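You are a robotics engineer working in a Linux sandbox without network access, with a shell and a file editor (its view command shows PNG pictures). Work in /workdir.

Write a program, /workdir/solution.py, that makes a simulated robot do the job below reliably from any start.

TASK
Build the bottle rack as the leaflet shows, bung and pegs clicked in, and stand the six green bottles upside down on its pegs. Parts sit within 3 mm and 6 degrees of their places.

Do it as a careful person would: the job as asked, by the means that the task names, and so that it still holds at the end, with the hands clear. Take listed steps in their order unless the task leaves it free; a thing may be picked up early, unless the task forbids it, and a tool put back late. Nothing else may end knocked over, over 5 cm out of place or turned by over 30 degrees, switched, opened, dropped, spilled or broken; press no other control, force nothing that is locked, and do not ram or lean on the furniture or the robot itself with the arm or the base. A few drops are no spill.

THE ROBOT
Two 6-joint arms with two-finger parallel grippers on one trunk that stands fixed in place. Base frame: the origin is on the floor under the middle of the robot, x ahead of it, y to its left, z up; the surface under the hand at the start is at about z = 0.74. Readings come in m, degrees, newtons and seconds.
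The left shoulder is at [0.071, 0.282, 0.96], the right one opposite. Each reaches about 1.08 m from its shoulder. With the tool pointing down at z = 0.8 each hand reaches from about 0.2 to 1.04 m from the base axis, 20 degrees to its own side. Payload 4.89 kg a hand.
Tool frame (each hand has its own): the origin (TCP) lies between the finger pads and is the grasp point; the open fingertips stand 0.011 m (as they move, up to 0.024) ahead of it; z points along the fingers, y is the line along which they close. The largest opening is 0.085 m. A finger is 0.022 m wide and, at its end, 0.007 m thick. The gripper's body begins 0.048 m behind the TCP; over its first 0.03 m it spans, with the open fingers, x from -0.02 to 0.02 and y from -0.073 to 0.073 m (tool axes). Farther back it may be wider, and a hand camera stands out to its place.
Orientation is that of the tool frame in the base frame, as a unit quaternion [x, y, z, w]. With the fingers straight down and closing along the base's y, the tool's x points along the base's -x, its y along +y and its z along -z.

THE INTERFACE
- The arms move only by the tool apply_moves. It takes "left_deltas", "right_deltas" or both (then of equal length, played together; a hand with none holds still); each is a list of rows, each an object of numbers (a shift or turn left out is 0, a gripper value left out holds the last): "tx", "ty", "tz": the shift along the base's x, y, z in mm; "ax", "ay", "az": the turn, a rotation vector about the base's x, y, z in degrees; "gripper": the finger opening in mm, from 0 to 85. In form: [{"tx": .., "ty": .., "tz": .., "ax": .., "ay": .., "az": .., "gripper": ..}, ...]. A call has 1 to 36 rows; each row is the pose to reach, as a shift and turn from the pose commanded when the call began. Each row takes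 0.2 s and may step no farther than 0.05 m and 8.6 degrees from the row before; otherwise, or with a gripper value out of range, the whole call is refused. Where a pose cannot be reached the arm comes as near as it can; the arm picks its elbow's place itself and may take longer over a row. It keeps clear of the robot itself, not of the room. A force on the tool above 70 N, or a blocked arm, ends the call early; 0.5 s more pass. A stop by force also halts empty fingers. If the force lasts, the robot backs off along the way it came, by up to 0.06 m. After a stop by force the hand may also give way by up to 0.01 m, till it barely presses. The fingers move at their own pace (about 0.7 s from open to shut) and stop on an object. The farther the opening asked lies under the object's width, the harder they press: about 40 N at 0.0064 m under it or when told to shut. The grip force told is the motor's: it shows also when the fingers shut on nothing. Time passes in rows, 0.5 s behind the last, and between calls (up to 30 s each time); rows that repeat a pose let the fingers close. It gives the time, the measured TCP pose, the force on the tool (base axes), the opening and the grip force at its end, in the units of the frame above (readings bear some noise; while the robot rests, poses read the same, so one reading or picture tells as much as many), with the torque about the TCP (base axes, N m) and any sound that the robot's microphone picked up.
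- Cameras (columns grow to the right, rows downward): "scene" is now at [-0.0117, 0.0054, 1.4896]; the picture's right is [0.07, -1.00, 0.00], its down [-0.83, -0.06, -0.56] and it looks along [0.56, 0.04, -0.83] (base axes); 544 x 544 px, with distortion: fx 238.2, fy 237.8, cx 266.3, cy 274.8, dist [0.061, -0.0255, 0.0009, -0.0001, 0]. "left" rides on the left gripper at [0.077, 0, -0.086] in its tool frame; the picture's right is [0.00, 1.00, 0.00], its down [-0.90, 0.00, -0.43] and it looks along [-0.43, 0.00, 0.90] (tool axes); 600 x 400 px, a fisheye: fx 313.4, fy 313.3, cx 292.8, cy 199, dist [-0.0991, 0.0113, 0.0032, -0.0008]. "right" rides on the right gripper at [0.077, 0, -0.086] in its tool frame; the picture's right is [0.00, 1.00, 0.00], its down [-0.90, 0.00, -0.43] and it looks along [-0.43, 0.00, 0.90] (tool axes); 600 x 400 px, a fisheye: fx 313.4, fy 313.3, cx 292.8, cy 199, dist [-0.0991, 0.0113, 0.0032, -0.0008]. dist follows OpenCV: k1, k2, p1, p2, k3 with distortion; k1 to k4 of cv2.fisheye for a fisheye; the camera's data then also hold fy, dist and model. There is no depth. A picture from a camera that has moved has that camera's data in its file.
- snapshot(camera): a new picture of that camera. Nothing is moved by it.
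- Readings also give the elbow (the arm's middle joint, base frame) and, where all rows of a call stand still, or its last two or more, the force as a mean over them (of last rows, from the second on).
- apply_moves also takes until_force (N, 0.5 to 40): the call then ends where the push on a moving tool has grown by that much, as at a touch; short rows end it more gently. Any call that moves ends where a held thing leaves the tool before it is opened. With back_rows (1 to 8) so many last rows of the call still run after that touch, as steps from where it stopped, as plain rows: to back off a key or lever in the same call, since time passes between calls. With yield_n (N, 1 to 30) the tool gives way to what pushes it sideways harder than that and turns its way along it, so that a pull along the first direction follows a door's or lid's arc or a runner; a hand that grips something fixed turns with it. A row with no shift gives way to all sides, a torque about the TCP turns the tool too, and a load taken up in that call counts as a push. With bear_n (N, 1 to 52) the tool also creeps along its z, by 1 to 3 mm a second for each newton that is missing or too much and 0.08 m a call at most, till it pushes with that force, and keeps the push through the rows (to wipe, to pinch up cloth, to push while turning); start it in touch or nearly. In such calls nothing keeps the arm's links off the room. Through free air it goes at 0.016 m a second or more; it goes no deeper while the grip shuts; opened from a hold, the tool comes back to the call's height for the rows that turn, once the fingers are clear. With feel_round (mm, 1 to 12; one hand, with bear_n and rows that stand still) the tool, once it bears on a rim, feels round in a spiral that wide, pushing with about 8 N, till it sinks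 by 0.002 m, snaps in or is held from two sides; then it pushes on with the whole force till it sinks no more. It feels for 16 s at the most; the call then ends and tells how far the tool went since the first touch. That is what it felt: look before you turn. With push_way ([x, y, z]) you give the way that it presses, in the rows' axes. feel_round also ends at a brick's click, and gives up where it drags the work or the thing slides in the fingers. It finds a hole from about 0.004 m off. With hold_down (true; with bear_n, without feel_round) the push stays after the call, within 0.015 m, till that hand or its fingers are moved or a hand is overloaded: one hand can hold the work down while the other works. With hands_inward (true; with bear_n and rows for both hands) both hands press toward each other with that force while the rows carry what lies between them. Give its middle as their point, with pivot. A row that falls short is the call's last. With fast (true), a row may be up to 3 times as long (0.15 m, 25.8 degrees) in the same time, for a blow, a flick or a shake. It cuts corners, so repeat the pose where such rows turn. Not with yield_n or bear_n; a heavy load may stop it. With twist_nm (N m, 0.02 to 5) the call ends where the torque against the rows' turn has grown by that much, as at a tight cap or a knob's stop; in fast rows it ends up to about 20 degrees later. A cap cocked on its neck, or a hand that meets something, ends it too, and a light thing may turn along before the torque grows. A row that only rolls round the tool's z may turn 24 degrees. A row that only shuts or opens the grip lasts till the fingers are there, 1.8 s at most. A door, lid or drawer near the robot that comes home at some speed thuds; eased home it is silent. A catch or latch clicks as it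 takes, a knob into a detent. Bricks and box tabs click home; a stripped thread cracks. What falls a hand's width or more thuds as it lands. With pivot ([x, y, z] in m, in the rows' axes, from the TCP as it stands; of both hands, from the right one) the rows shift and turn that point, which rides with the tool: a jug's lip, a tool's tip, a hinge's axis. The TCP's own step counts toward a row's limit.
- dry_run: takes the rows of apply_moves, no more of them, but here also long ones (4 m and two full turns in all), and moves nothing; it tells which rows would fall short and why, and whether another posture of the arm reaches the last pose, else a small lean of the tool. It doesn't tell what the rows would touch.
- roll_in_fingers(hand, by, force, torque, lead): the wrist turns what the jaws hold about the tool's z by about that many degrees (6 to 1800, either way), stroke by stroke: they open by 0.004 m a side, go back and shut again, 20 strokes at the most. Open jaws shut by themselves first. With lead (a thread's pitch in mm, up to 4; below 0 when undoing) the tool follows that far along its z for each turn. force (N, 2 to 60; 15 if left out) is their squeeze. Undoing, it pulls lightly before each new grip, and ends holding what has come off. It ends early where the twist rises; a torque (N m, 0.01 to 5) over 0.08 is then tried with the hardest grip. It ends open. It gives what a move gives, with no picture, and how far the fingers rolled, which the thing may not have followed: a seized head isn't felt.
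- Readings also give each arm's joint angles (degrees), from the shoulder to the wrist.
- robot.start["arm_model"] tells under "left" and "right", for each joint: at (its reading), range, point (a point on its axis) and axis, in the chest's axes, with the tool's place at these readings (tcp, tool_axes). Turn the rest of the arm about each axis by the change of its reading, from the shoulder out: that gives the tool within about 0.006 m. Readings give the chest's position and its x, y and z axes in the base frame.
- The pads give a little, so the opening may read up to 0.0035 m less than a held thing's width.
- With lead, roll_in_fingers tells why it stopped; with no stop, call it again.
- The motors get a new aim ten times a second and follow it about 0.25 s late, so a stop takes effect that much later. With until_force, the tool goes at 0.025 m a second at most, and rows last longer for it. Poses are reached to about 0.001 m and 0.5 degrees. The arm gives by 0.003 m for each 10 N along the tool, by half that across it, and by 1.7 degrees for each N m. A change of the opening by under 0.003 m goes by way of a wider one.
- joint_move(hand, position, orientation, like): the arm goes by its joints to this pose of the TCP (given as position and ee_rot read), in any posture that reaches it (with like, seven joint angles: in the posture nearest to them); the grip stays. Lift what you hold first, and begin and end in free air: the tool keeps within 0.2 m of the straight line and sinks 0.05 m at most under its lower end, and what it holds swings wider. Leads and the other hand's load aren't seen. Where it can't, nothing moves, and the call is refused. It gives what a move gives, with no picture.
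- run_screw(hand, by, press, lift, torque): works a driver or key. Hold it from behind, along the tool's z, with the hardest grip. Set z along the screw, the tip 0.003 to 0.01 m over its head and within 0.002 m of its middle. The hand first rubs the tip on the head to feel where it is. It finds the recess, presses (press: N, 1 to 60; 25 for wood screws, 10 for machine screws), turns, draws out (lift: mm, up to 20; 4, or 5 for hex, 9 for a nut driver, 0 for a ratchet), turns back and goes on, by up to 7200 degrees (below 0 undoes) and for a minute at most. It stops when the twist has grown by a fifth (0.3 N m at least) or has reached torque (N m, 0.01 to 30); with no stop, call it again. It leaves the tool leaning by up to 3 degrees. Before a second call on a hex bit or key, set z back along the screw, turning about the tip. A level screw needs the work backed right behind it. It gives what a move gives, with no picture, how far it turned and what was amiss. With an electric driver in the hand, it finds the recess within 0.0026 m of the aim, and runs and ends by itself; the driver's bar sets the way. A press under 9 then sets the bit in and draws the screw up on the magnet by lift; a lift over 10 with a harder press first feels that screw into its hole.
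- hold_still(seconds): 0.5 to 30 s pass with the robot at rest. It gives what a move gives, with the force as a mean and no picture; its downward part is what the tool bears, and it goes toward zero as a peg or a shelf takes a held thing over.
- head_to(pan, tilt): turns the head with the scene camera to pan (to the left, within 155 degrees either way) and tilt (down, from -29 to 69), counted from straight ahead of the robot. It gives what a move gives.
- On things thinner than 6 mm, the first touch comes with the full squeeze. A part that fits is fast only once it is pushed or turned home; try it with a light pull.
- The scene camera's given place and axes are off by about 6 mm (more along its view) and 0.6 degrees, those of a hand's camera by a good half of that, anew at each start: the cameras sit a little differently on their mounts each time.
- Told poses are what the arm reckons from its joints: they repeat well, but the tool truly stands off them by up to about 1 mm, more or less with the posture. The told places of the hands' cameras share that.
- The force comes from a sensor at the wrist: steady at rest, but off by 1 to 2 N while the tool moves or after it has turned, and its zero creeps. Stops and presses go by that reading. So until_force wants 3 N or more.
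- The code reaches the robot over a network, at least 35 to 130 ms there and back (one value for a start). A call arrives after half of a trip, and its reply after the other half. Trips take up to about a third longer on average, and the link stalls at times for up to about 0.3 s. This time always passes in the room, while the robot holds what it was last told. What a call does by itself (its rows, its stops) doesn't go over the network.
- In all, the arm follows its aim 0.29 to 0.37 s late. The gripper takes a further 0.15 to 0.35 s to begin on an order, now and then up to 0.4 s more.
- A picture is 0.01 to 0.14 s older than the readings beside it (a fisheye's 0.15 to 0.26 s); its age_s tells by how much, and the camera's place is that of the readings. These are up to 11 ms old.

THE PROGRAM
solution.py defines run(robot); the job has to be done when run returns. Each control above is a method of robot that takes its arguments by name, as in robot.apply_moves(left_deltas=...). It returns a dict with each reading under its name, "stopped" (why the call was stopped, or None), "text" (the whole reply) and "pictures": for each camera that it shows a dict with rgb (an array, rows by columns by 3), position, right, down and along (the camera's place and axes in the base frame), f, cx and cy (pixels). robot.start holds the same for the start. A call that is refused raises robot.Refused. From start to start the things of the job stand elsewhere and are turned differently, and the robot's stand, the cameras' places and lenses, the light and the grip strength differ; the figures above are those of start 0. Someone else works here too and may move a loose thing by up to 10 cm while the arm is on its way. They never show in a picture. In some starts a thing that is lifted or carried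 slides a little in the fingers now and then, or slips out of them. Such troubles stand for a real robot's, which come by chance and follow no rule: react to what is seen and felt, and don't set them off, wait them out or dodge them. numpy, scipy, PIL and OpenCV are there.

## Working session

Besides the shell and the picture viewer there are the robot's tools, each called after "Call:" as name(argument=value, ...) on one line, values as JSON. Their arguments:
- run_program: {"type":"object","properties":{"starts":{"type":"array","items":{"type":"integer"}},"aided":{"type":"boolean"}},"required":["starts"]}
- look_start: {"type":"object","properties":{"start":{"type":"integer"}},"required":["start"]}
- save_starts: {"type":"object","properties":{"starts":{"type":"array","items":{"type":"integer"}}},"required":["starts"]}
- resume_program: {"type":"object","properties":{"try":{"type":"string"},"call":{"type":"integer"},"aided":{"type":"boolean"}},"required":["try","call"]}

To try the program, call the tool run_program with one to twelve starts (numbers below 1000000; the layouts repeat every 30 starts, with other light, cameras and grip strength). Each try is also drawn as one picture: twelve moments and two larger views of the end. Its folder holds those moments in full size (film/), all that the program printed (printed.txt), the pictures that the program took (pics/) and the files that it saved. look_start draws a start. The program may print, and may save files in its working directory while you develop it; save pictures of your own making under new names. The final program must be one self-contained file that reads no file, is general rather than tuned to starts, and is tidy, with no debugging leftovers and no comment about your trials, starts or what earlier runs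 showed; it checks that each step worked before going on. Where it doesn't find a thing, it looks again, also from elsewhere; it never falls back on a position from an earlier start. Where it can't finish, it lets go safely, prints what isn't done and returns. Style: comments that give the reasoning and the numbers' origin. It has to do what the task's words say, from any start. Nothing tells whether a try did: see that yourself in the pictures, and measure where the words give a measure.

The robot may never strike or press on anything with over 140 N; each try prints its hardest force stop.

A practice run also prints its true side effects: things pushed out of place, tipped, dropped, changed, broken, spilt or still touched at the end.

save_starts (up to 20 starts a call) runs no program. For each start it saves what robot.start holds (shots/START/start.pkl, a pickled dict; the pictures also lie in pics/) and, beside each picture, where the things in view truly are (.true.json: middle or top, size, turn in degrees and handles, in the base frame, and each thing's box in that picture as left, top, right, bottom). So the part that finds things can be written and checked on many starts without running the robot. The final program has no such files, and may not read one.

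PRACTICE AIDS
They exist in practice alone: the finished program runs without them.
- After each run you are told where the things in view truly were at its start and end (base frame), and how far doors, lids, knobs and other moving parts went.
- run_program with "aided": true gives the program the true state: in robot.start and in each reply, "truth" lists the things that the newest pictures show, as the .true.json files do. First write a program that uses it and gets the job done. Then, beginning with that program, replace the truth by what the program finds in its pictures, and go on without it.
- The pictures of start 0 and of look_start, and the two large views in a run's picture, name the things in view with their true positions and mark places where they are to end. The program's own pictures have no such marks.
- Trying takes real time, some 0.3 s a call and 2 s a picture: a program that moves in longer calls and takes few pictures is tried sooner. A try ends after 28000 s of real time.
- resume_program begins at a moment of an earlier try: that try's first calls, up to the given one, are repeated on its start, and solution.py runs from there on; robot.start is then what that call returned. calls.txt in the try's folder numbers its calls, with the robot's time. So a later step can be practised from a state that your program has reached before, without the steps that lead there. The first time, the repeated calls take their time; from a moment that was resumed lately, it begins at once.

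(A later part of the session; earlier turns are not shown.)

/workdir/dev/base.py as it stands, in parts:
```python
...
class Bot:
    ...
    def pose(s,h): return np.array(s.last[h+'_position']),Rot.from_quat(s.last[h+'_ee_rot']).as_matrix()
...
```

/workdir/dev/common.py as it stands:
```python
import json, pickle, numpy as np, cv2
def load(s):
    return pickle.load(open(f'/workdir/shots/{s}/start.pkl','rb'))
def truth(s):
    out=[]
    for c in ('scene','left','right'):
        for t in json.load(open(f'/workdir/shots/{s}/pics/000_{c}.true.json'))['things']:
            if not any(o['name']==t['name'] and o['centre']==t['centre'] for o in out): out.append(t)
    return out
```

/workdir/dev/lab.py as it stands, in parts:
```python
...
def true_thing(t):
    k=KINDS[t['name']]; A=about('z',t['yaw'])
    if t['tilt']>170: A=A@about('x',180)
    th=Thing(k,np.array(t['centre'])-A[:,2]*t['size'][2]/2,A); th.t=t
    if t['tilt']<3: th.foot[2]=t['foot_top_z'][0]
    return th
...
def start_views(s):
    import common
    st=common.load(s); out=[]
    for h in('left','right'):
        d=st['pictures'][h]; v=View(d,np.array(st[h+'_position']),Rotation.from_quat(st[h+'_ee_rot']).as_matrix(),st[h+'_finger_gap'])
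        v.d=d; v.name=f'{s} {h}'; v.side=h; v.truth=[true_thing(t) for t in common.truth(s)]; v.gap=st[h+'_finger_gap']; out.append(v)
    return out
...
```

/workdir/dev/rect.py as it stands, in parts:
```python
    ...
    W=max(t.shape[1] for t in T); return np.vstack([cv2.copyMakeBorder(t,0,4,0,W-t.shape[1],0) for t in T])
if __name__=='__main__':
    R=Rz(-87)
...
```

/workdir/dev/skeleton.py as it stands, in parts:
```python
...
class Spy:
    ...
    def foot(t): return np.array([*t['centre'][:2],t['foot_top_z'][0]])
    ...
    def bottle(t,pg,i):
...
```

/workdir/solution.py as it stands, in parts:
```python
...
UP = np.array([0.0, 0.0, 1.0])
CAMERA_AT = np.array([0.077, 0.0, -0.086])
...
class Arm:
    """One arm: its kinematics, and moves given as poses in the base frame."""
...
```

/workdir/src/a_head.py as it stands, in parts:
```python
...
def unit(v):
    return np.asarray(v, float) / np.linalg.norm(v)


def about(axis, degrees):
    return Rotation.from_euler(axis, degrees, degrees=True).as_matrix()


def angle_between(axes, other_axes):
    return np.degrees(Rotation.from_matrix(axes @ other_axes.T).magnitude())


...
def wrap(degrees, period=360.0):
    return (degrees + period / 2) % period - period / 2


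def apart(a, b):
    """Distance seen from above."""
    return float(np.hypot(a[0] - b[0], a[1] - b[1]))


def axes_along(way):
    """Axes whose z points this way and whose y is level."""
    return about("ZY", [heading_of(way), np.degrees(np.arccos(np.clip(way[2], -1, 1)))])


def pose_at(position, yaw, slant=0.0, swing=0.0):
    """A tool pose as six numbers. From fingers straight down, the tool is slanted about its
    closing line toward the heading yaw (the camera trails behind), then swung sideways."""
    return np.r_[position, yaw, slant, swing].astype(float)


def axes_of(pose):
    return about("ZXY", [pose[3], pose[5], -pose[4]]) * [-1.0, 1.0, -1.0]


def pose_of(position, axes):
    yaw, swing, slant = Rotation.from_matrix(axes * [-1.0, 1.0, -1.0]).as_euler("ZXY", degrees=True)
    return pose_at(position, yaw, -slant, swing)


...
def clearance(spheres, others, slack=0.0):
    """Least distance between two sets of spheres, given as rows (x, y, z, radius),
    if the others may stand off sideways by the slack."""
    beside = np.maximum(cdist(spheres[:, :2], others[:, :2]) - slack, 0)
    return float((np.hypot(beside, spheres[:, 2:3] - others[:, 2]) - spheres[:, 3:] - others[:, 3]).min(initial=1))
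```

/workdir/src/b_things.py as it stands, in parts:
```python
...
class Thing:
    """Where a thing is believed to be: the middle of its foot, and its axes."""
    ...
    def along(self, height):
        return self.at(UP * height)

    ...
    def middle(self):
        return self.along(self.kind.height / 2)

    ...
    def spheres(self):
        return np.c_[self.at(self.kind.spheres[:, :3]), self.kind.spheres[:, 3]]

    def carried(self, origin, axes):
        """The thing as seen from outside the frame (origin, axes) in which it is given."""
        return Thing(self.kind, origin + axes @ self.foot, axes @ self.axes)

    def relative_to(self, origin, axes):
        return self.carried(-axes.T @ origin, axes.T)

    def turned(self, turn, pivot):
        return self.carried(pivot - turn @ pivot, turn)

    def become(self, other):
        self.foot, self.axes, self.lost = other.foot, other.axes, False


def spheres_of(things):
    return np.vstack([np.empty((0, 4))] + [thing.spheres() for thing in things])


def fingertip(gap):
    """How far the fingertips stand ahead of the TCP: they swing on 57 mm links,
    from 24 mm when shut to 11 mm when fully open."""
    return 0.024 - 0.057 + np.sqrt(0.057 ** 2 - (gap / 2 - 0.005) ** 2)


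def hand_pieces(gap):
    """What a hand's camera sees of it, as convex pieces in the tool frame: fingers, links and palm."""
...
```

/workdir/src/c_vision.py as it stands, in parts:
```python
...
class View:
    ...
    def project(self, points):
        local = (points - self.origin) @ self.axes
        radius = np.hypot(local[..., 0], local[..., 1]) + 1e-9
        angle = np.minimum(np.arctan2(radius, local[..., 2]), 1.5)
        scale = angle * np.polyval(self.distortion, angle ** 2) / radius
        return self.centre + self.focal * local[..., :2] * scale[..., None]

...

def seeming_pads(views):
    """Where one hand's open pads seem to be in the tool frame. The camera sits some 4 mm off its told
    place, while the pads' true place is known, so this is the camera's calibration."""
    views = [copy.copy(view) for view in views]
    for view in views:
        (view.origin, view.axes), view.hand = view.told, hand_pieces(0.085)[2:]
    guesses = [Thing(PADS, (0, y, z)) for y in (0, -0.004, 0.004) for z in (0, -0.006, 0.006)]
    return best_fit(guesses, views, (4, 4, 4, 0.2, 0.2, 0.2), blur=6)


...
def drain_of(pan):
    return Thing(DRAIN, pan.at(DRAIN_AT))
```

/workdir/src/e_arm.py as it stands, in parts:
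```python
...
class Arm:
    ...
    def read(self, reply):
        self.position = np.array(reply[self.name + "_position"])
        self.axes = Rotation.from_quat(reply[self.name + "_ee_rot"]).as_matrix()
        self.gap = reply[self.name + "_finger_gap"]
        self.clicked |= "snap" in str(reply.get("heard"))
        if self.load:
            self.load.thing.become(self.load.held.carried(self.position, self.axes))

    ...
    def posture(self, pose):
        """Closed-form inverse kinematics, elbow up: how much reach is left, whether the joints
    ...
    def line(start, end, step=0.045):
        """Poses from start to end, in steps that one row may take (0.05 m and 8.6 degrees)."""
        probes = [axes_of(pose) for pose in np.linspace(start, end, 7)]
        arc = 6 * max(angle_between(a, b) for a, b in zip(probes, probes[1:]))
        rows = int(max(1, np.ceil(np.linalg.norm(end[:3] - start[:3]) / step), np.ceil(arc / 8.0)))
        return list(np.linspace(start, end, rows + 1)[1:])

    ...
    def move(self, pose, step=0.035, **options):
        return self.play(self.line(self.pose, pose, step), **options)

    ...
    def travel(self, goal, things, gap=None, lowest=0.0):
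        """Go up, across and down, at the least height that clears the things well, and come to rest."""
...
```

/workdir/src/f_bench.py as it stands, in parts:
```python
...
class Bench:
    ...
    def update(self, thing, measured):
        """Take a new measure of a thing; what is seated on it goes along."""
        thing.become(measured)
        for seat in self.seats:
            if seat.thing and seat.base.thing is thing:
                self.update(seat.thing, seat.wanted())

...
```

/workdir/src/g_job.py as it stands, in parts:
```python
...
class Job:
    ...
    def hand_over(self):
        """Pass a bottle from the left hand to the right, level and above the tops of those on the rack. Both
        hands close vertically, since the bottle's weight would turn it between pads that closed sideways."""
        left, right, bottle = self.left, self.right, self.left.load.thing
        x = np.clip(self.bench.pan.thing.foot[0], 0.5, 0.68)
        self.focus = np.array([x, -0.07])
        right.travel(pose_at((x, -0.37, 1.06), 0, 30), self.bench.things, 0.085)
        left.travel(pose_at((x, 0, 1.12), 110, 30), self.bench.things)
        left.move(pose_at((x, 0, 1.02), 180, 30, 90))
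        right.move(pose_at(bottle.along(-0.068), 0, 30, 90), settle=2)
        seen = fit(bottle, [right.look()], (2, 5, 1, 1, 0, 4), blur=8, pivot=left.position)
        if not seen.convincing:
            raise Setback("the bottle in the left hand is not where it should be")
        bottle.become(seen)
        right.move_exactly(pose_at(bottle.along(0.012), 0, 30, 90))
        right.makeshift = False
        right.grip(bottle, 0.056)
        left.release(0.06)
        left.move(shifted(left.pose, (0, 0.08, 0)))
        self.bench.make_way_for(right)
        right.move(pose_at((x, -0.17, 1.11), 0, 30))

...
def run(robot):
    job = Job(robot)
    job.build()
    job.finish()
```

```bash
cd /workdir && python -c "
import sys; sys.path.insert(0,'dev'); import common
for s in range(30):
    T=common.truth(s); from collections import Counter
    r=[t for t in T if 'rail' in t['name']]; p=T[0]
    print(s,dict(Counter(t['name'].split()[-1] for t in T)),p['centre'][:2],p['yaw'],[(t['centre'][:2],t['yaw']) for t in r])
"; grep -h -i "tray\|leaflet" shots/0/pics/*.true.json | head
```

```text
0 {'pan': 1, 'rail': 2, 'bottle': 6, 'bung': 1, 'peg': 6} [0.735, 0.105] -87.0 [([0.735, -0.148], 0.0), ([0.735, -0.224], 0.0)]
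1 {'pan': 1, 'rail': 2, 'bottle': 6, 'bung': 1, 'peg': 6} [0.627, -0.069] -170.0 [([0.635, -0.248], 0.0), ([0.635, -0.324], 0.0)]
2 {'pan': 1, 'rail': 2, 'bottle': 6, 'bung': 1, 'peg': 6} [0.705, 0.125] -90.0 [([0.685, -0.098], 0.0), ([0.685, -0.174], 0.0)]
3 {'pan': 1, 'rail': 2, 'bottle': 6, 'bung': 1, 'peg': 6} [0.628, -0.084] -94.0 [([0.585, -0.298], 0.0), ([0.585, -0.374], 0.0)]
4 {'pan': 1, 'rail': 2, 'bottle': 6, 'bung': 1, 'peg': 6} [0.57, 0.158] -86.0 [([0.535, -0.098], 0.0), ([0.681, -0.363], 0.0)]
5 {'pan': 1, 'rail': 2, 'bottle': 6, 'bung': 1, 'peg': 6} [0.658, 0.054] -82.0 [([0.635, -0.198], 0.0), ([0.635, -0.274], 0.0)]
6 {'pan': 1, 'rail': 2, 'bottle': 6, 'bung': 1, 'peg': 6} [0.701, 0.089] -82.0 [([0.685, -0.148], 0.0), ([0.666, -0.221], 180.0)]
7 {'pan': 1, 'rail': 2, 'bottle': 6, 'bung': 1, 'peg': 6} [0.702, 0.083] -83.0 [([0.697, -0.145], -1.0), ([0.695, -0.221], -1.0)]
8 {'pan': 1, 'rail': 2, 'bottle': 6, 'bung': 1, 'peg': 6} [0.728, -0.017] -13.0 [([0.735, -0.198], 0.0), ([0.735, -0.274], 0.0)]
9 {'pan': 1, 'rail': 2, 'bottle': 6, 'bung': 1, 'peg': 6} [0.444, 0.072] -83.0 [([0.535, -0.148], 0.0), ([0.535, -0.224], 0.0)]
10 {'pan': 1, 'rail': 2, 'bottle': 6, 'bung': 1, 'peg': 6} [0.732, -0.024] -91.0 [([0.685, -0.248], 0.0), ([0.685, -0.324], 0.0)]
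11 {'pan': 1, 'rail': 2, 'bottle': 6, 'bung': 1, 'peg': 6} [0.556, 0.014] 180.0 [([0.535, -0.148], 0.0), ([0.535, -0.224], 0.0)]
12 {'pan': 1, 'rail': 2, 'bottle': 6, 'bung': 1, 'peg': 6} [0.62, 0.086] -88.0 [([0.585, -0.148], 0.0), ([0.585, -0.224], 0.0)]
13 {'pan': 1, 'rail': 2, 'bottle': 6, 'bung': 1, 'peg': 6} [0.589, -0.067] -96.0 [([0.535, -0.298], 0.0), ([0.535, -0.374], 0.0)]
14 {'pan': 1, 'rail': 2, 'bottle': 6, 'bung': 1, 'peg': 6} [0.639, 0.081] 77.0 [([0.635, -0.148], 0.0), ([0.635, -0.224], 0.0)]
15 {'pan': 1, 'rail': 2, 'bottle': 6, 'bung': 1, 'peg': 6} [0.678, 0.028] -14.0 [([0.685, -0.198], 0.0), ([0.685, -0.274], 0.0)]
16 {'pan': 1, 'rail': 2, 'bottle': 6, 'bung': 1, 'peg': 6} [0.575, 0.056] -97.0 [([0.535, -0.198], 0.0), ([0.535, -0.274], 0.0)]
17 {'pan': 1, 'rail': 2, 'bottle': 6, 'bung': 1, 'peg': 6} [0.649, 0.097] -83.0 [([0.635, -0.148], 0.0), ([0.635, -0.224], 0.0)]
18 {'pan': 1, 'rail': 2, 'bottle': 6, 'bung': 1, 'peg': 6} [0.533, 0.044] 2.0 [([0.535, -0.198], 0.0), ([0.535, -0.274], 0.0)]
19 {'pan': 1, 'rail': 2, 'bottle': 6, 'bung': 1, 'peg': 6} [0.627, 0.07] -179.0 [([0.658, -0.12], 2.0), ([0.796, -0.432], -15.0)]
20 {'pan': 1, 'rail': 2, 'bottle': 6, 'bung': 1, 'peg': 6} [0.74, -0.019] -85.0 [([0.685, -0.248], 0.0), ([0.685, -0.324], 0.0)]
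21 {'pan': 1, 'rail': 2, 'bottle': 6, 'bung': 1, 'peg': 6} [0.598, 0.027] -87.0 [([0.585, -0.198], 0.0), ([0.585, -0.274], 0.0)]
22 {'pan': 1, 'rail': 2, 'bottle': 6, 'bung': 1, 'peg': 6} [0.754, -0.031] -82.0 [([0.735, -0.248], 0.0), ([0.735, -0.324], 0.0)]
23 {'pan': 1, 'rail': 2, 'bottle': 6, 'bung': 1, 'peg': 6} [0.622, -0.032] -93.0 [([0.585, -0.248], 0.0), ([0.585, -0.324], 0.0)]
24 {'pan': 1, 'rail': 2, 'bottle': 6, 'bung': 1, 'peg': 6} [0.669, -0.038] -99.0 [([0.639, -0.286], 1.0), ([0.64, -0.362], 1.0)]
25 {'pan': 1, 'rail': 2, 'bottle': 6, 'bung': 1, 'peg': 6} [0.701, 0.043] -96.0 [([0.684, -0.195], 4.0), ([0.66, -0.266], 2.0)]
26 {'pan': 1, 'rail': 2, 'bottle': 6, 'bung': 1, 'peg': 6} [0.728, -0.035] -87.0 [([0.735, -0.298], 0.0), ([0.735, -0.374], 0.0)]
27 {'pan': 1, 'rail': 2, 'bottle': 6, 'bung': 1, 'peg': 6} [0.754, -0.018] -76.0 [([0.735, -0.248], 0.0), ([0.735, -0.324], 0.0)]
28 {'pan': 1, 'rail': 2, 'bottle': 6, 'bung': 1, 'peg': 6} [0.623, 0.071] -91.0 [([0.585, -0.148], 0.0), ([0.585, -0.224], 0.0)]
29 {'pan': 1, 'rail': 2, 'bottle': 6, 'bung': 1, 'peg': 6} [0.615, 0.109] -86.0 [([0.589, -0.142], 1.0), ([0.591, -0.218], 1.0)]
```

```bash
cd /workdir && cat > /tmp/t4.py <<'EOF'
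exec(open('/workdir/dev/lab.py').read())
import common,types
rb=types.SimpleNamespace(start=common.load(0)); L,R=Arm(rb,'left'),Arm(rb,'right')
def q(arm,pose):
    axes=axes_of(pose); w=pose[:3]-arm.tool_length*axes[:,2]-arm.base; rad=np.hypot(*w[:2]); h=np.arctan2(w[1],w[0])+arm.side*np.arcsin(arm.wrist_offset/rad)
    ahead=np.array([np.cos(h),np.sin(h),0]); inw=arm.side*np.array([ahead[1],-ahead[0],0]); pitch=np.arctan2(-axes[:,2]@ahead,-axes[2,2])
    link=np.cos(pitch)*ahead-np.sin(pitch)*UP; roll=np.arctan2(link@axes[:,1],-link@axes[:,0])
    return np.degrees([np.arccos(axes[:,2]@inw),pitch,roll])
for x in (0.5,0.6,0.68):
  for y in (-0.05,0,0.07):
    for d in (0,-10,-20):
        T=about('z',d); H=np.array([x,y,1.02])
        PL=L.line(pose_at(H+UP*0.1,110+d,30),pose_at(H,180+d,30,90))+L.line(pose_at(H+T@(0,0.08,0),180+d,30,90),pose_at((0.42,0.5,1.11),0))+[pose_at(H+T@(0,0.08,0),180+d,30,90)]
        PR=R.line(pose_at(H+(0,-0.37,0.04),0,30),pose_at(H+T@(0,-0.214,0),d,30,90))+R.line(pose_at(H+T@(0,-0.134,0),d,30,90),pose_at(H+(0,-0.17,0.09),0,30))
        o=[]
        for arm,P in((L,PL),(R,PR)):
            Q=np.array([q(arm,p) for p in P]); S=np.vstack([arm.spheres(p,0.06) for p in P])
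            o+=['sing %2d roll %4d..%4d spare %3d ok %d xmax %.2f zmin %.3f |'%(Q[:,0].min(),Q[:,2].min(),Q[:,2].max(),1000*min(arm.posture(p)[0] for p in P),all(arm.posture(p)[1] for p in P),(S[S[:,2]-S[:,3]<1.03,0]+S[S[:,2]-S[:,3]<1.03,3]).max()-x,(S[:,2]-S[:,3]).min())]
        print(x,y,d,*o)
EOF
python /tmp/t4.py
```

```text
0.5 -0.05 0 sing 17 roll -153..  33 spare  29 ok 1 xmax 0.22 zmin 0.947 | sing  4 roll  -89..  53 spare 408 ok 0 xmax 0.02 zmin 0.907 |
0.5 -0.05 -10 sing 26 roll -145..  33 spare  23 ok 1 xmax 0.25 zmin 0.947 | sing  1 roll  -20..  89 spare 408 ok 0 xmax 0.01 zmin 0.852 |
0.5 -0.05 -20 sing 34 roll -138..  33 spare  15 ok 1 xmax 0.28 zmin 0.947 | sing  6 roll  -19..  89 spare 408 ok 0 xmax 0.00 zmin 0.852 |
0.5 0 0 sing 22 roll -150..  33 spare  58 ok 1 xmax 0.22 zmin 0.947 | sing  4 roll  -12..  89 spare 387 ok 0 xmax 0.02 zmin 0.852 |
0.5 0 -10 sing 30 roll -143..  33 spare  52 ok 1 xmax 0.25 zmin 0.947 | sing 11 roll  -11..  89 spare 387 ok 0 xmax 0.01 zmin 0.852 |
0.5 0 -20 sing 38 roll -135..  33 spare  44 ok 1 xmax 0.28 zmin 0.947 | sing 20 roll  -10..  89 spare 387 ok 0 xmax 0.00 zmin 0.852 |
0.5 0.07 0 sing 29 roll -146..  33 spare  95 ok 1 xmax 0.22 zmin 0.947 | sing 16 roll    0..  89 spare 352 ok 0 xmax 0.02 zmin 0.852 |
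0.5 0.07 -10 sing 37 roll -138..  33 spare  88 ok 1 xmax 0.25 zmin 0.947 | sing 27 roll    0..  89 spare 352 ok 0 xmax 0.01 zmin 0.852 |
0.5 0.07 -20 sing 44 roll -131..  33 spare  79 ok 1 xmax 0.28 zmin 0.947 | sing 39 roll    1..  89 spare 352 ok 0 xmax 0.00 zmin 0.852 |
0.6 -0.05 0 sing 19 roll -149..  33 spare -37 ok 1 xmax 0.20 zmin 0.947 | sing  4 roll  -14..  89 spare 343 ok 0 xmax 0.02 zmin 0.852 |
0.6 -0.05 -10 sing 28 roll -142..  33 spare -45 ok 1 xmax 0.24 zmin 0.947 | sing 12 roll  -13..  89 spare 343 ok 0 xmax 0.01 zmin 0.852 |
0.6 -0.05 -20 sing 36 roll -134..  33 spare -56 ok 1 xmax 0.27 zmin 0.947 | sing 21 roll  -12..  89 spare 343 ok 0 xmax 0.00 zmin 0.852 |
0.6 0 0 sing 23 roll -146..  33 spare -11 ok 1 xmax 0.20 zmin 0.947 | sing 10 roll   -8..  89 spare 324 ok 0 xmax 0.02 zmin 0.852 |
0.6 0 -10 sing 31 roll -139..  33 spare -19 ok 1 xmax 0.24 zmin 0.947 | sing 19 roll   -7..  89 spare 324 ok 1 xmax 0.01 zmin 0.852 |
0.6 0 -20 sing 39 roll -132..  33 spare -30 ok 1 xmax 0.27 zmin 0.947 | sing 30 roll   -6..  89 spare 324 ok 0 xmax 0.00 zmin 0.852 |
0.6 0.07 0 sing 29 roll -142..  33 spare  21 ok 1 xmax 0.20 zmin 0.947 | sing 20 roll    0..  89 spare 291 ok 1 xmax 0.02 zmin 0.852 |
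0.6 0.07 -10 sing 37 roll -135..  33 spare  11 ok 1 xmax 0.24 zmin 0.947 | sing 31 roll    1..  89 spare 291 ok 1 xmax 0.01 zmin 0.852 |
0.6 0.07 -20 sing 45 roll -128..  33 spare   0 ok 1 xmax 0.27 zmin 0.947 | sing 42 roll    2..  89 spare 291 ok 0 xmax 0.00 zmin 0.852 |
0.68 -0.05 0 sing 20 roll -147..  33 spare -97 ok 1 xmax 0.20 zmin 0.947 | sing  8 roll  -11..  89 spare 283 ok 0 xmax 0.02 zmin 0.852 |
0.68 -0.05 -10 sing 29 roll -139..  33 spare -106 ok 1 xmax 0.23 zmin 0.947 | sing 17 roll  -10..  89 spare 283 ok 1 xmax 0.01 zmin 0.852 |
0.68 -0.05 -20 sing 37 roll -132..  33 spare -118 ok 1 xmax 0.26 zmin 0.947 | sing 27 roll   -9..  89 spare 283 ok 1 xmax 0.00 zmin 0.852 |
0.68 0 0 sing 24 roll -144..  33 spare -72 ok 1 xmax 0.20 zmin 0.947 | sing 13 roll   -6..  89 spare 266 ok 0 xmax 0.02 zmin 0.852 |
0.68 0 -10 sing 32 roll -137..  33 spare -82 ok 1 xmax 0.23 zmin 0.947 | sing 23 roll   -5..  89 spare 266 ok 1 xmax 0.01 zmin 0.852 |
0.68 0 -20 sing 40 roll -130..  33 spare -94 ok 1 xmax 0.26 zmin 0.947 | sing 34 roll   -4..  89 spare 266 ok 1 xmax 0.00 zmin 0.852 |
0.68 0.07 0 sing 29 roll -140..  33 spare -43 ok 1 xmax 0.20 zmin 0.947 | sing 21 roll    0..  89 spare 236 ok 1 xmax 0.02 zmin 0.852 |
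0.68 0.07 -10 sing 37 roll -133..  33 spare -54 ok 1 xmax 0.23 zmin 0.947 | sing 32 roll    1..  89 spare 236 ok 1 xmax 0.01 zmin 0.852 |
0.68 0.07 -20 sing 45 roll -126..  33 spare -66 ok 1 xmax 0.26 zmin 0.947 | sing 44 roll    2..  89 spare 236 ok 1 xmax 0.00 zmin 0.852 |
```

```bash
cd /workdir && python - <<'EOF'
p='/workdir/src/g_job.py'; s=open(p).read()
old=s[s.index("        x = np.clip(self.bench.pan"):s.index("        right.move(pose_at(bottle.along(-0.068)")]
s=s.replace(old,'''        # Over the table, within the left arm's reach, and 20 degrees off the right wrist's singularity.
        self.focus = place = np.array([np.clip(self.bench.pan.thing.foot[0], 0.52, 0.6), 0.1, 1.02])
        right.travel(pose_at(place + (0, -0.37, 0.04), 0, 30), self.bench.things, 0.085)
        left.travel(pose_at(place + UP * 0.1, 110, 30), self.bench.things)
        left.move(pose_at(place, 180, 30, 90))
''').replace("right.move(pose_at((x, -0.17, 1.11), 0, 30))","right.move(pose_at(place + (0, -0.17, 0.09), 0, 30))")
open(p,'w').write(s)
EOF
cat > dev/mock.py <<'EOF'
"""closed-loop stand-in for the robot: crude pictures and contact rules, to catch coding and planning errors"""
exec(open('/workdir/dev/lab.py').read())
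import common,io,contextlib,traceback
G=globals(); REAL={k:G[k] for k in('fit','find','seeming_pads','View')}
def radius_at(kind,h):
    P={BUNG:[(0,6.5),(6.9,6.5),(7,11),(10,11),(10.1,6),(24,6)],PEG:[(0,15),(12,15),(12.1,7.5),(66,7.5),(80,3)],BOTTLE:[(0,28),(85,28),(97,26),(106,22),(115,17),(123,14),(128,13),(150,13)]}[kind]
    return np.interp(h*1000,*zip(*P))/1000
class Mock:
    class Refused(Exception): pass
    def __init__(s,n,seed=0,slips=0,moves=0,render=True):
        s.rng=rng=np.random.default_rng(seed*100+n); s.start=common.load(n); s.render=render
        s.T=[true_thing(t) for t in common.truth(n)]; s.pan=s.T[0]
        pegs=[t for t in s.T if t.kind is PEG]
        for t,k in zip(pegs,rng.permutation(6)): t.slot=STUDS[k%3]
        for dx in np.arange(0.2,0.4,0.01):
            leaf=Thing(LEAFLET,s.pan.foot+(dx,rng.uniform(-.09,.09),0),about('z',rng.uniform(-12,12)))
            if clearance(leaf.spheres(),spheres_of(s.T))>0.03: break
        s.T.append(leaf); s.leaf=leaf
        rail=[t for t in s.T if t.kind is RAIL][0]; B=np.array([t.foot for t in s.T if t.kind is BOTTLE and t.foot[2]>0.742])
        s.trays=[(rail.foot[0],rail.foot[1]-0.08),tuple((B.max(0)+B.min(0))[:2]/2)]
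        s.table=(min(t.foot[0]-(0.17 if t.kind is RAIL else 0.11 if t.kind is PAN else 0.04) for t in s.T),min(t.foot[1] for t in s.T)-0.06,1.3,0.7)
        for t in s.T: t.on=None; t.latched=False
        for t in s.T[1:-1]: t.foot[2]=s.floor(t.foot,t)
        s.arm={h:Arm(s,h) for h in('left','right')}
        s.P={h:(a.position,a.axes) for h,a in s.arm.items()}; s.g={'left':.085,'right':.085}; s.held={}
        s.t=0; s.calls=0; s.pics=0; s.log=[]; s.heard=None; s.minroom=(1,)
        s.camerr={h:(rng.normal(0,0.002,3),Rotation.from_rotvec(rng.normal(0,0.2,3),degrees=True).as_matrix()) for h in s.P}
        s.slip_at=set(rng.integers(1,110,slips)); s.move_at=set(rng.integers(8,50,moves)); s.carries=0; s.rays={}
    def say(s,*a): s.log.append(' '.join(map(str,(s.calls,)+a)))
    def floor(s,p,me=None):
        z=0.74
        if any(abs(p[0]-x)<0.16 and abs(p[1]-y)<0.128 for x,y in s.trays): z=0.744
        for t in s.T:
            l=(np.r_[p[:2],t.foot[2]]-t.foot)@t.axes
            if t is me or t.foot[2]>0.76: continue
            if t.kind is PAN and abs(l[0])<0.148 and abs(l[1])<0.1: z=max(z,0.744)
            if t.kind is RAIL and abs(l[0])<0.132 and abs(l[1])<0.023: z=max(z,t.foot[2]+0.014)
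        return z
    def rep(s,text='',stopped=None):
        r=dict(stopped=stopped,text=text,time_s=s.t,pictures={})
        if s.heard: r['heard']=s.heard; s.heard=None
        for h,(p,R) in s.P.items(): r.update({h+'_position':list(p),h+'_ee_rot':Rotation.from_matrix(R).as_quat(),h+'_finger_gap':s.g[h]})
        return r
    def hold_still(s,seconds): s.t+=seconds; s.calls+=1; return s.rep()
    def snapshot(s,camera):
        s.pics+=1; s.calls+=1
        if s.pics in s.move_at: s.meddle(camera)
        r=s.rep(); p,R=s.P[camera]; d=dict(s.start['pictures'][camera])
        A=np.array([[0,1,0],[-0.903,0,-0.4298],[-0.4298,0,0.903]]).T
        d.update(position=p+R@CAMERA_AT,right=R@A[:,0],down=R@A[:,1],along=R@A[:,2]); r['pictures']={camera:d}
        if not s.render: return r
        v=REAL['View'].__new__(REAL['View']); e,E=s.camerr[camera]; v.origin=p+R@(CAMERA_AT+e); v.axes=R@E@A
        v.focal=np.array([d['f'],d['fy']])*2; v.centre=np.array([d['cx'],d['cy']])*2+.5; v.distortion=np.r_[np.array(d['dist'])[::-1],1.0]
        if camera not in s.rays:
            u=(np.dstack(np.meshgrid(np.arange(600),np.arange(400)))-[d['cx'],d['cy']])/[d['f'],d['fy']]; rd=np.linalg.norm(u,axis=2)+1e-9
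            th=np.linspace(0,1.5,200); a=np.interp(rd,th*np.polyval(v.distortion,th**2),th); s.rays[camera]=np.float32(np.dstack([u*(np.sin(a)/rd)[...,None],np.cos(a)]))
        w=s.rays[camera]@np.float32(v.axes.T); k=(0.74-v.origin[2])/np.minimum(w[...,2],-1e-3); X,Y=v.origin[0]+k*w[...,0],v.origin[1]+k*w[...,1]
        im=np.full((400,600,3),(110,100,90),np.uint8); a=s.table; im[(X>a[0])&(Y>a[1])&(X<a[2])&(Y<a[3])]=(70,100,140)
        for x,y in s.trays: im[(abs(X-x)<0.16)&(abs(Y-y)<0.128)]=(150,150,152)
        im=cv2.resize(im,None,fx=2,fy=2)
        C={PAN:(225,220,212),DRAIN:(20,20,20),RAIL:(85,85,92),BUNG:(22,22,24),PEG:(170,40,30),BOTTLE:(60,105,45),LEAFLET:(215,210,200)}
        def paint(piece,c): cv2.fillPoly(im,[np.int32(v.project(v.rim(piece)[0])*16)],c,shift=4)
        for t in sorted(s.T+[drain_of(s.pan)],key=lambda t:({PAN:0,DRAIN:1,LEAFLET:2,RAIL:3 if t.foot[2]<0.77 else 5}.get(t.kind,4),-np.linalg.norm(t.middle-v.origin))):
            if unit(t.middle-v.origin)@v.axes[:,2]>0.25:
                for i,q in enumerate(t.kind.pieces): paint(t.at(q),(45,45,50) if t.kind is RAIL and i else C[t.kind])
        for q in hand_pieces(s.g[camera])[2:]: paint(p+(q*[.9,.95,1]-[0,0,.004])@R.T,(12,12,12))
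        for q in PADS.pieces: paint(p+(q+[0,np.sign(q[0,1])*(s.g[camera]/2-0.0425),fingertip(s.g[camera])-fingertip(0.085)])@R.T,(25,25,25))
        im=cv2.GaussianBlur(np.float32(cv2.resize(im,(600,400),interpolation=cv2.INTER_AREA)),(0,0),0.7)
        d['rgb']=np.uint8(np.clip(im+s.rng.normal(0,2,im.shape),0,255)); s.lastpic=d['rgb']; return r
    def scatter(s,t,centre,reach,make):
        for i in range(300):
            xy=centre[:2]+s.rng.uniform(-1,1,2)*(reach+i*0.0005); n=make(xy); a=s.table
            if a[0]+.03<xy[0] and a[1]+.03<xy[1]<a[3] and np.hypot(*xy)<1.05 and clearance(n.spheres(),spheres_of(o for o in s.T if o is not t and not(t.kind is PAN and o.on) and not (o.kind is PAN and t.kind in(PEG,BUNG) and n.tilt>1)))>0.002: return s.carry(t,n)
    def carry(s,t,n):
        riders=[(o,o.relative_to(t.foot,t.axes)) for o in s.T if o.on is t]; t.become(n)
        for o,l in riders: s.carry(o,l.carried(t.foot,t.axes))
    def meddle(s,h):
        t=min((t for t in s.T[:-1] if not t.on and t not in [x for x,_ in s.held.values()]),key=lambda t:apart(t.foot,s.P[h][0])); f=t.foot
        s.scatter(t,t.foot,0.07,lambda xy:Thing(t.kind,np.r_[xy,0.74 if t.kind is PAN else t.foot[2]-s.floor(t.foot,t)+s.floor(xy,t)],t.axes)); s.say('EVENT moved',t.kind.name,(t.foot-f).round(3))
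    def topple(s,t,reach):
        tilt={BOTTLE:90,PEG:98,BUNG:s.rng.choice([57,110]),RAIL:0}[t.kind]
        def make(xy):
            A=about('ZY',[t.yaw+s.rng.normal(0,5) if t.kind is RAIL else s.rng.uniform(0,360),tilt]); n=Thing(t.kind,np.r_[xy,1]-A[:,2]*t.kind.height/2,A)
            n.foot[2]+=max(s.floor(n.along(k*t.kind.height),t) for k in(0,.3,.6,1))-n.lowest; return n
        s.scatter(t,t.middle,reach,make)
    def support(s,t):
        """(height at which the lowest point lands, what it is seated on, seated pose)"""
        if t.kind is BUNG and t.tilt<10:
            d=apart(t.foot,s.pan.at(BUNG_SEAT))
            if d<0.002: return 0.745,s.pan,Thing(BUNG,s.pan.at(BUNG_SEAT))
            if d<0.015: return 0.752,None,None
        if t.kind is RAIL:
            for o in RAIL_SEATS:
                w=Thing(RAIL,s.pan.at(o),s.pan.axes@about('z',180*(abs(wrap(t.yaw-s.pan.yaw))>90))); d=max(apart(t.at((x,0,0)),w.at((x,0,0))) for x in(.13,-.13))
                if d<0.004: return 0.744,s.pan,w
                if d<0.03: return 0.752,None,None
        if t.kind is PEG and t.tilt<10:
            for r in s.T:
                for x in STUDS if r.kind is RAIL else ():
                    d=apart(t.foot,r.at((x,0,0))); t.fits=x==t.slot
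                    if d<0.002: return r.foot[2]+0.014,r,Thing(PEG,r.at((x,0,0.014)))
                    if d<0.018: return r.foot[2]+0.023,None,None
        if t.kind is BOTTLE and t.tilt>170:
            for p in s.T:
                d=apart(t.along(0.15),p.foot)
                if p.kind is PEG and p.tilt<5 and d<0.005: return p.foot[2]+0.013,p,Thing(BOTTLE,p.along(0.163),about('x',180))
                if p.kind is PEG and p.tilt<5 and d<0.016: return p.foot[2]+0.08,None,None
        return s.floor(t.middle,t),None,None
    def setpose(s,h,p,R):
        s.P[h]=(p,R)
        if h in s.held: t,l=s.held[h]; t.become(l.carried(p,R))
    def let_go(s,h,slip=False):
        t,_=s.held.pop(h)
        if any(t is x for x,_ in s.held.values()): return
        z,on,w=s.support(t); drop=t.lowest-z
        if on and t.kind in(RAIL,BOTTLE): t.become(w); t.on=on
        elif t.latched: pass
        elif (t.tilt<20 or t.tilt>175) and (drop<0.008 or (slip and drop<0.06 and s.rng.random()<0.3)):
            t.axes=about('z',t.yaw) if t.tilt<90 else about('x',180); t.foot=t.foot+UP*(z-t.lowest)
        else: s.topple(t,0.06 if slip else 0.01)
        if not t.on: s.say('EVENT slip' if slip else 'let go',t.kind.name,'drop %.3f'%drop,'->',t.middle.round(3),'tilt',round(t.tilt),'yaw',round(t.yaw))
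    def fingers(s,h,g):
        p,R=s.P[h]
        if h in s.held and g>s.g[h]: s.let_go(h)
        if g>=s.g[h] or h in s.held: s.g[h]=max(g,s.g[h]); return
        best=(g,None)
        for t in s.T[1:-1]:
            l=t.relative_to(p,R)
            if t.kind is RAIL: H=np.array([0.005,0.01,0.013]); W=H*0+0.046
            else: H=np.arange(0,t.kind.height,0.001); W=2*radius_at(t.kind,H)
            Q=l.foot+H[:,None]*l.axes[:,2]; ok=(abs(Q[:,0])<0.011)&(Q[:,2]<fingertip(W))&(Q[:,2]>fingertip(W)-0.0375)&(abs(Q[:,1])<s.g[h]/2)
            if ok.any() and W[ok].max()>best[0]: best=(W[ok].max(),t,l,Q[ok][:,1].mean())
        s.g[h]=best[0]
        if best[1]:
            _,t,l,y=best; l.foot[1]-=y; s.held[h]=(t,l)
            if t.on: s.say('BAD took a seated',t.kind.name)
            t.on=None
            if abs(y)>0.003: s.say('off-centre grasp',t.kind.name,round(y*1000,1))
    def check(s,h,p0,R0):
        p,R=s.P[h]; a=s.arm[h]; pose=pose_of(p,R@about('x',1e-3)); spare,ok,_=a.posture(pose)
        if spare<0 or not ok: s.say('BAD posture',h,pose.round(2),round(spare,3),ok)
        body=a.spheres(pose,s.g[h]); mine=[t for t,_ in s.held.values()]; o='left' if h=='right' else 'right'
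        if np.abs(a.posture(pose)[2]-a.posture(pose_of(p0,R0@about('x',1e-3)))[2]).max()>0.11: s.say('BAD jump',h,pose.round(2))
        for t in s.T:
            if t in mine or t.kind is PAN: continue
            l=t.relative_to(p,R); between=min(np.linalg.norm(l.along(k)[:2]) for k in np.linspace(0,t.kind.height,16))<0.06 and abs(l.middle[1])<0.008
            c=clearance(body,t.spheres())+0.008*between
            if c<s.minroom[0] and not between: s.minroom=(round(c,4),t.kind.name,s.calls)
            if c<-0.001: s.say('BAD hit',h,t.kind.name,round(c,3),pose.round(2))
            if h in s.held and t.kind is not RAIL:
                m=s.held[h][0]; c=clearance(m.spheres(),t.spheres())
                if c<-0.002 and not(m.kind is BOTTLE and t.kind is PEG and apart(m.middle,t.foot)<0.01): s.say('BAD load hit',m.kind.name,t.kind.name,round(c,3))
        low=min((p+q@R.T)[:,2].min() for q in hand_pieces(s.g[h])[:2])-s.floor(p,*([s.held[h][0]] if h in s.held else [min(s.T[1:],key=lambda t:apart(t.foot,p))]))
        if clearance(body,s.arm[o].spheres(pose_of(s.P[o][0],s.P[o][1]@about('x',1e-3)),s.g[o]))<0.03: s.say('BAD arms close')
        return low
    def apply_moves(s,left_deltas=None,right_deltas=None,until_force=None,bear_n=None,**kw):
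        s.calls+=1; h,rows=('left',left_deltas) if left_deltas else ('right',right_deltas)
        assert len(rows)<=36; s.t+=0.2*len(rows)+0.7; p0,R0=s.P[h]; slip=None
        if h in s.held and len(s.held)==1 and len(rows)>3 and not bear_n and not s.held[h][0].latched:
            s.carries+=1
            if s.carries in s.slip_at: slip=s.rng.integers(len(rows))
            elif s.slip_at and s.rng.random()<0.05 and not until_force and abs(R0[2,1])<0.3:
                t,l=s.held[h]; n=Thing(t.kind,t.foot-UP*s.rng.uniform(.002,.005),t.axes).turned(Rotation.from_rotvec(R0[:,1]*s.rng.normal(0,1.5),degrees=True).as_matrix(),p0); s.held[h]=(t,n.relative_to(p0,R0))
        for i,r in enumerate(rows):
            p=p0+np.array([r[k] for k in('tx','ty','tz')])/1000; R=Rotation.from_rotvec([r[k] for k in('ax','ay','az')],degrees=True).as_matrix()@R0
            was=s.P[h]; assert np.linalg.norm(p-was[0])<=0.05 and angle_between(R,was[1])<=8.6,(p-was[0],angle_between(R,was[1]))
            s.setpose(h,p,R)
            if 'gripper' in r: s.fingers(h,r['gripper']/1000)
            sunk=-s.check(h,*was) if not(np.allclose(p,was[0]) and np.allclose(R,was[1])) else 0
            if h in s.held and not s.held[h][0].latched: sunk=max(sunk,s.support(s.held[h][0])[0]-s.held[h][0].lowest)
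            if sunk>0.0005 and until_force: s.setpose(h,p+UP*sunk,R); return s.rep(stopped='stopped as was asked')
            if sunk>0.002 and p[2]<was[0][2]-1e-5: s.say('BAD rammed',h,round(sunk,3))
            if i==slip: s.let_go(h,True); s.g[h]=0; return s.rep(stopped='the held thing left the tool')
        if bear_n:
            t=s.held[h][0]; z,on,w=s.support(t); s.setpose(h,p+UP*(z-t.lowest),R)
            if on and (t.kind is BUNG or t.fits): s.heard='snap'; t.latched=True; t.on=on; s.held[h]=(t,w.relative_to(*s.P[h])); t.become(w)
            if not on: s.say('press missed')
        return s.rep()
def blind(m):
    """replace the vision by the truth plus noise"""
    class V:
        def __init__(s,pic,tcp,axes,gap): s.tool=tcp,axes
        def calibrate(s,p): pass
        def lacks(s,t,o): return not any(x.kind is t.kind and apart(x.middle,t.middle)<0.02 for x in m.T)
    def noisy(t,like=None):
        A=t.axes if t.kind not in ROUND else axes_along(t.axes[:,2])
        if like is not None and t.kind in ROUND: A=Rotation.align_vectors([t.axes[:,2]],[like.axes[:,2]])[0].as_matrix()@like.axes
        elif like is not None and abs(wrap(like.yaw-t.yaw))>90: A=A@about('z',180)
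        n=Thing(t.kind,t.foot+np.r_[m.rng.normal(0,0.0003,2),0],A); n.match,n.seen=0.95,2; return n
    def fit(g,views,*a,**k):
        for t in m.T+[drain_of(m.pan)]:
            if t.kind is g.kind and np.linalg.norm(t.middle-g.middle)<0.012 and t.axes[:,2]@g.axes[:,2]>0.98: return noisy(t,g)
        n=Thing(g.kind,g.foot,g.axes); n.seen=2; return n
    def find(kind,views,area,others,count=1):
        return [noisy(t) for t in m.T if t.kind is kind and all(area[:2]<t.middle[:2]) and all(t.middle[:2]<area[2:]) and not any(o.kind is kind and apart(o.middle,t.middle)<0.015 for o in others)][:count]
    def pads(v): n=Thing(PADS,np.zeros(3)); n.match=1; return n
    G.update(fit=fit,find=find,seeming_pads=pads,View=V)
def trial(n,seed=0,slips=0,moves=0,render=False,verbose=True):
    m=Mock(n,seed,slips,moves,render); G.update(REAL)
    if not render: blind(m)
    G['print_']=print; G['print']=lambda *a: m.say('>>',*a); t0=time.time()
    try: run(m)
    except Exception: m.say('CRASH',traceback.format_exc())
    finally: del G['print']
    ok=all(t.on for t in m.T[1:-1]); bad=sum('BAD' in l for l in m.log)
    print(n,seed,'OK ' if ok else 'FAIL','bad',bad,'time %.0f calls %d pics %d cpu %.0f'%(m.t,m.calls,m.pics,time.time()-t0),'minroom',*m.minroom,flush=True)
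    if verbose or bad or not ok:
        last=None
        for l in m.log[:-1 if ok else None]:
            if l.split()[:4]!=last: print('     ',l)
            last=l.split()[:4]
    return m
if __name__=='__main__':
    import warnings; warnings.filterwarnings('ignore')
    a=dict(starts='range(30)',seed='0',slips='0',moves='0',render='0',verbose='1'); a.update(x.split('=') for x in sys.argv[1:]); a={k:eval(v) for k,v in a.items()}
    for n in a.pop('starts'): trial(n,**a)
EOF
export OMP_NUM_THREADS=1 OPENBLAS_NUM_THREADS=1; timeout 500 python dev/mock.py "starts=range(3)"
```

```text
0 0 OK  bad 0 time 606 calls 293 pics 58 cpu 14 minroom 0.0031 peg 46
1 0 OK  bad 0 time 634 calls 320 pics 63 cpu 15 minroom 0.0147 rail 28
      92 let go peg drop 0.000 -> [ 0.56 -0.43  0.78] tilt 0 yaw -80
      119 let go peg drop 0.000 -> [ 0.44 -0.38  0.78] tilt 0 yaw 71
2 0 OK  bad 0 time 608 calls 298 pics 59 cpu 15 minroom 0.0151 rail 28
```

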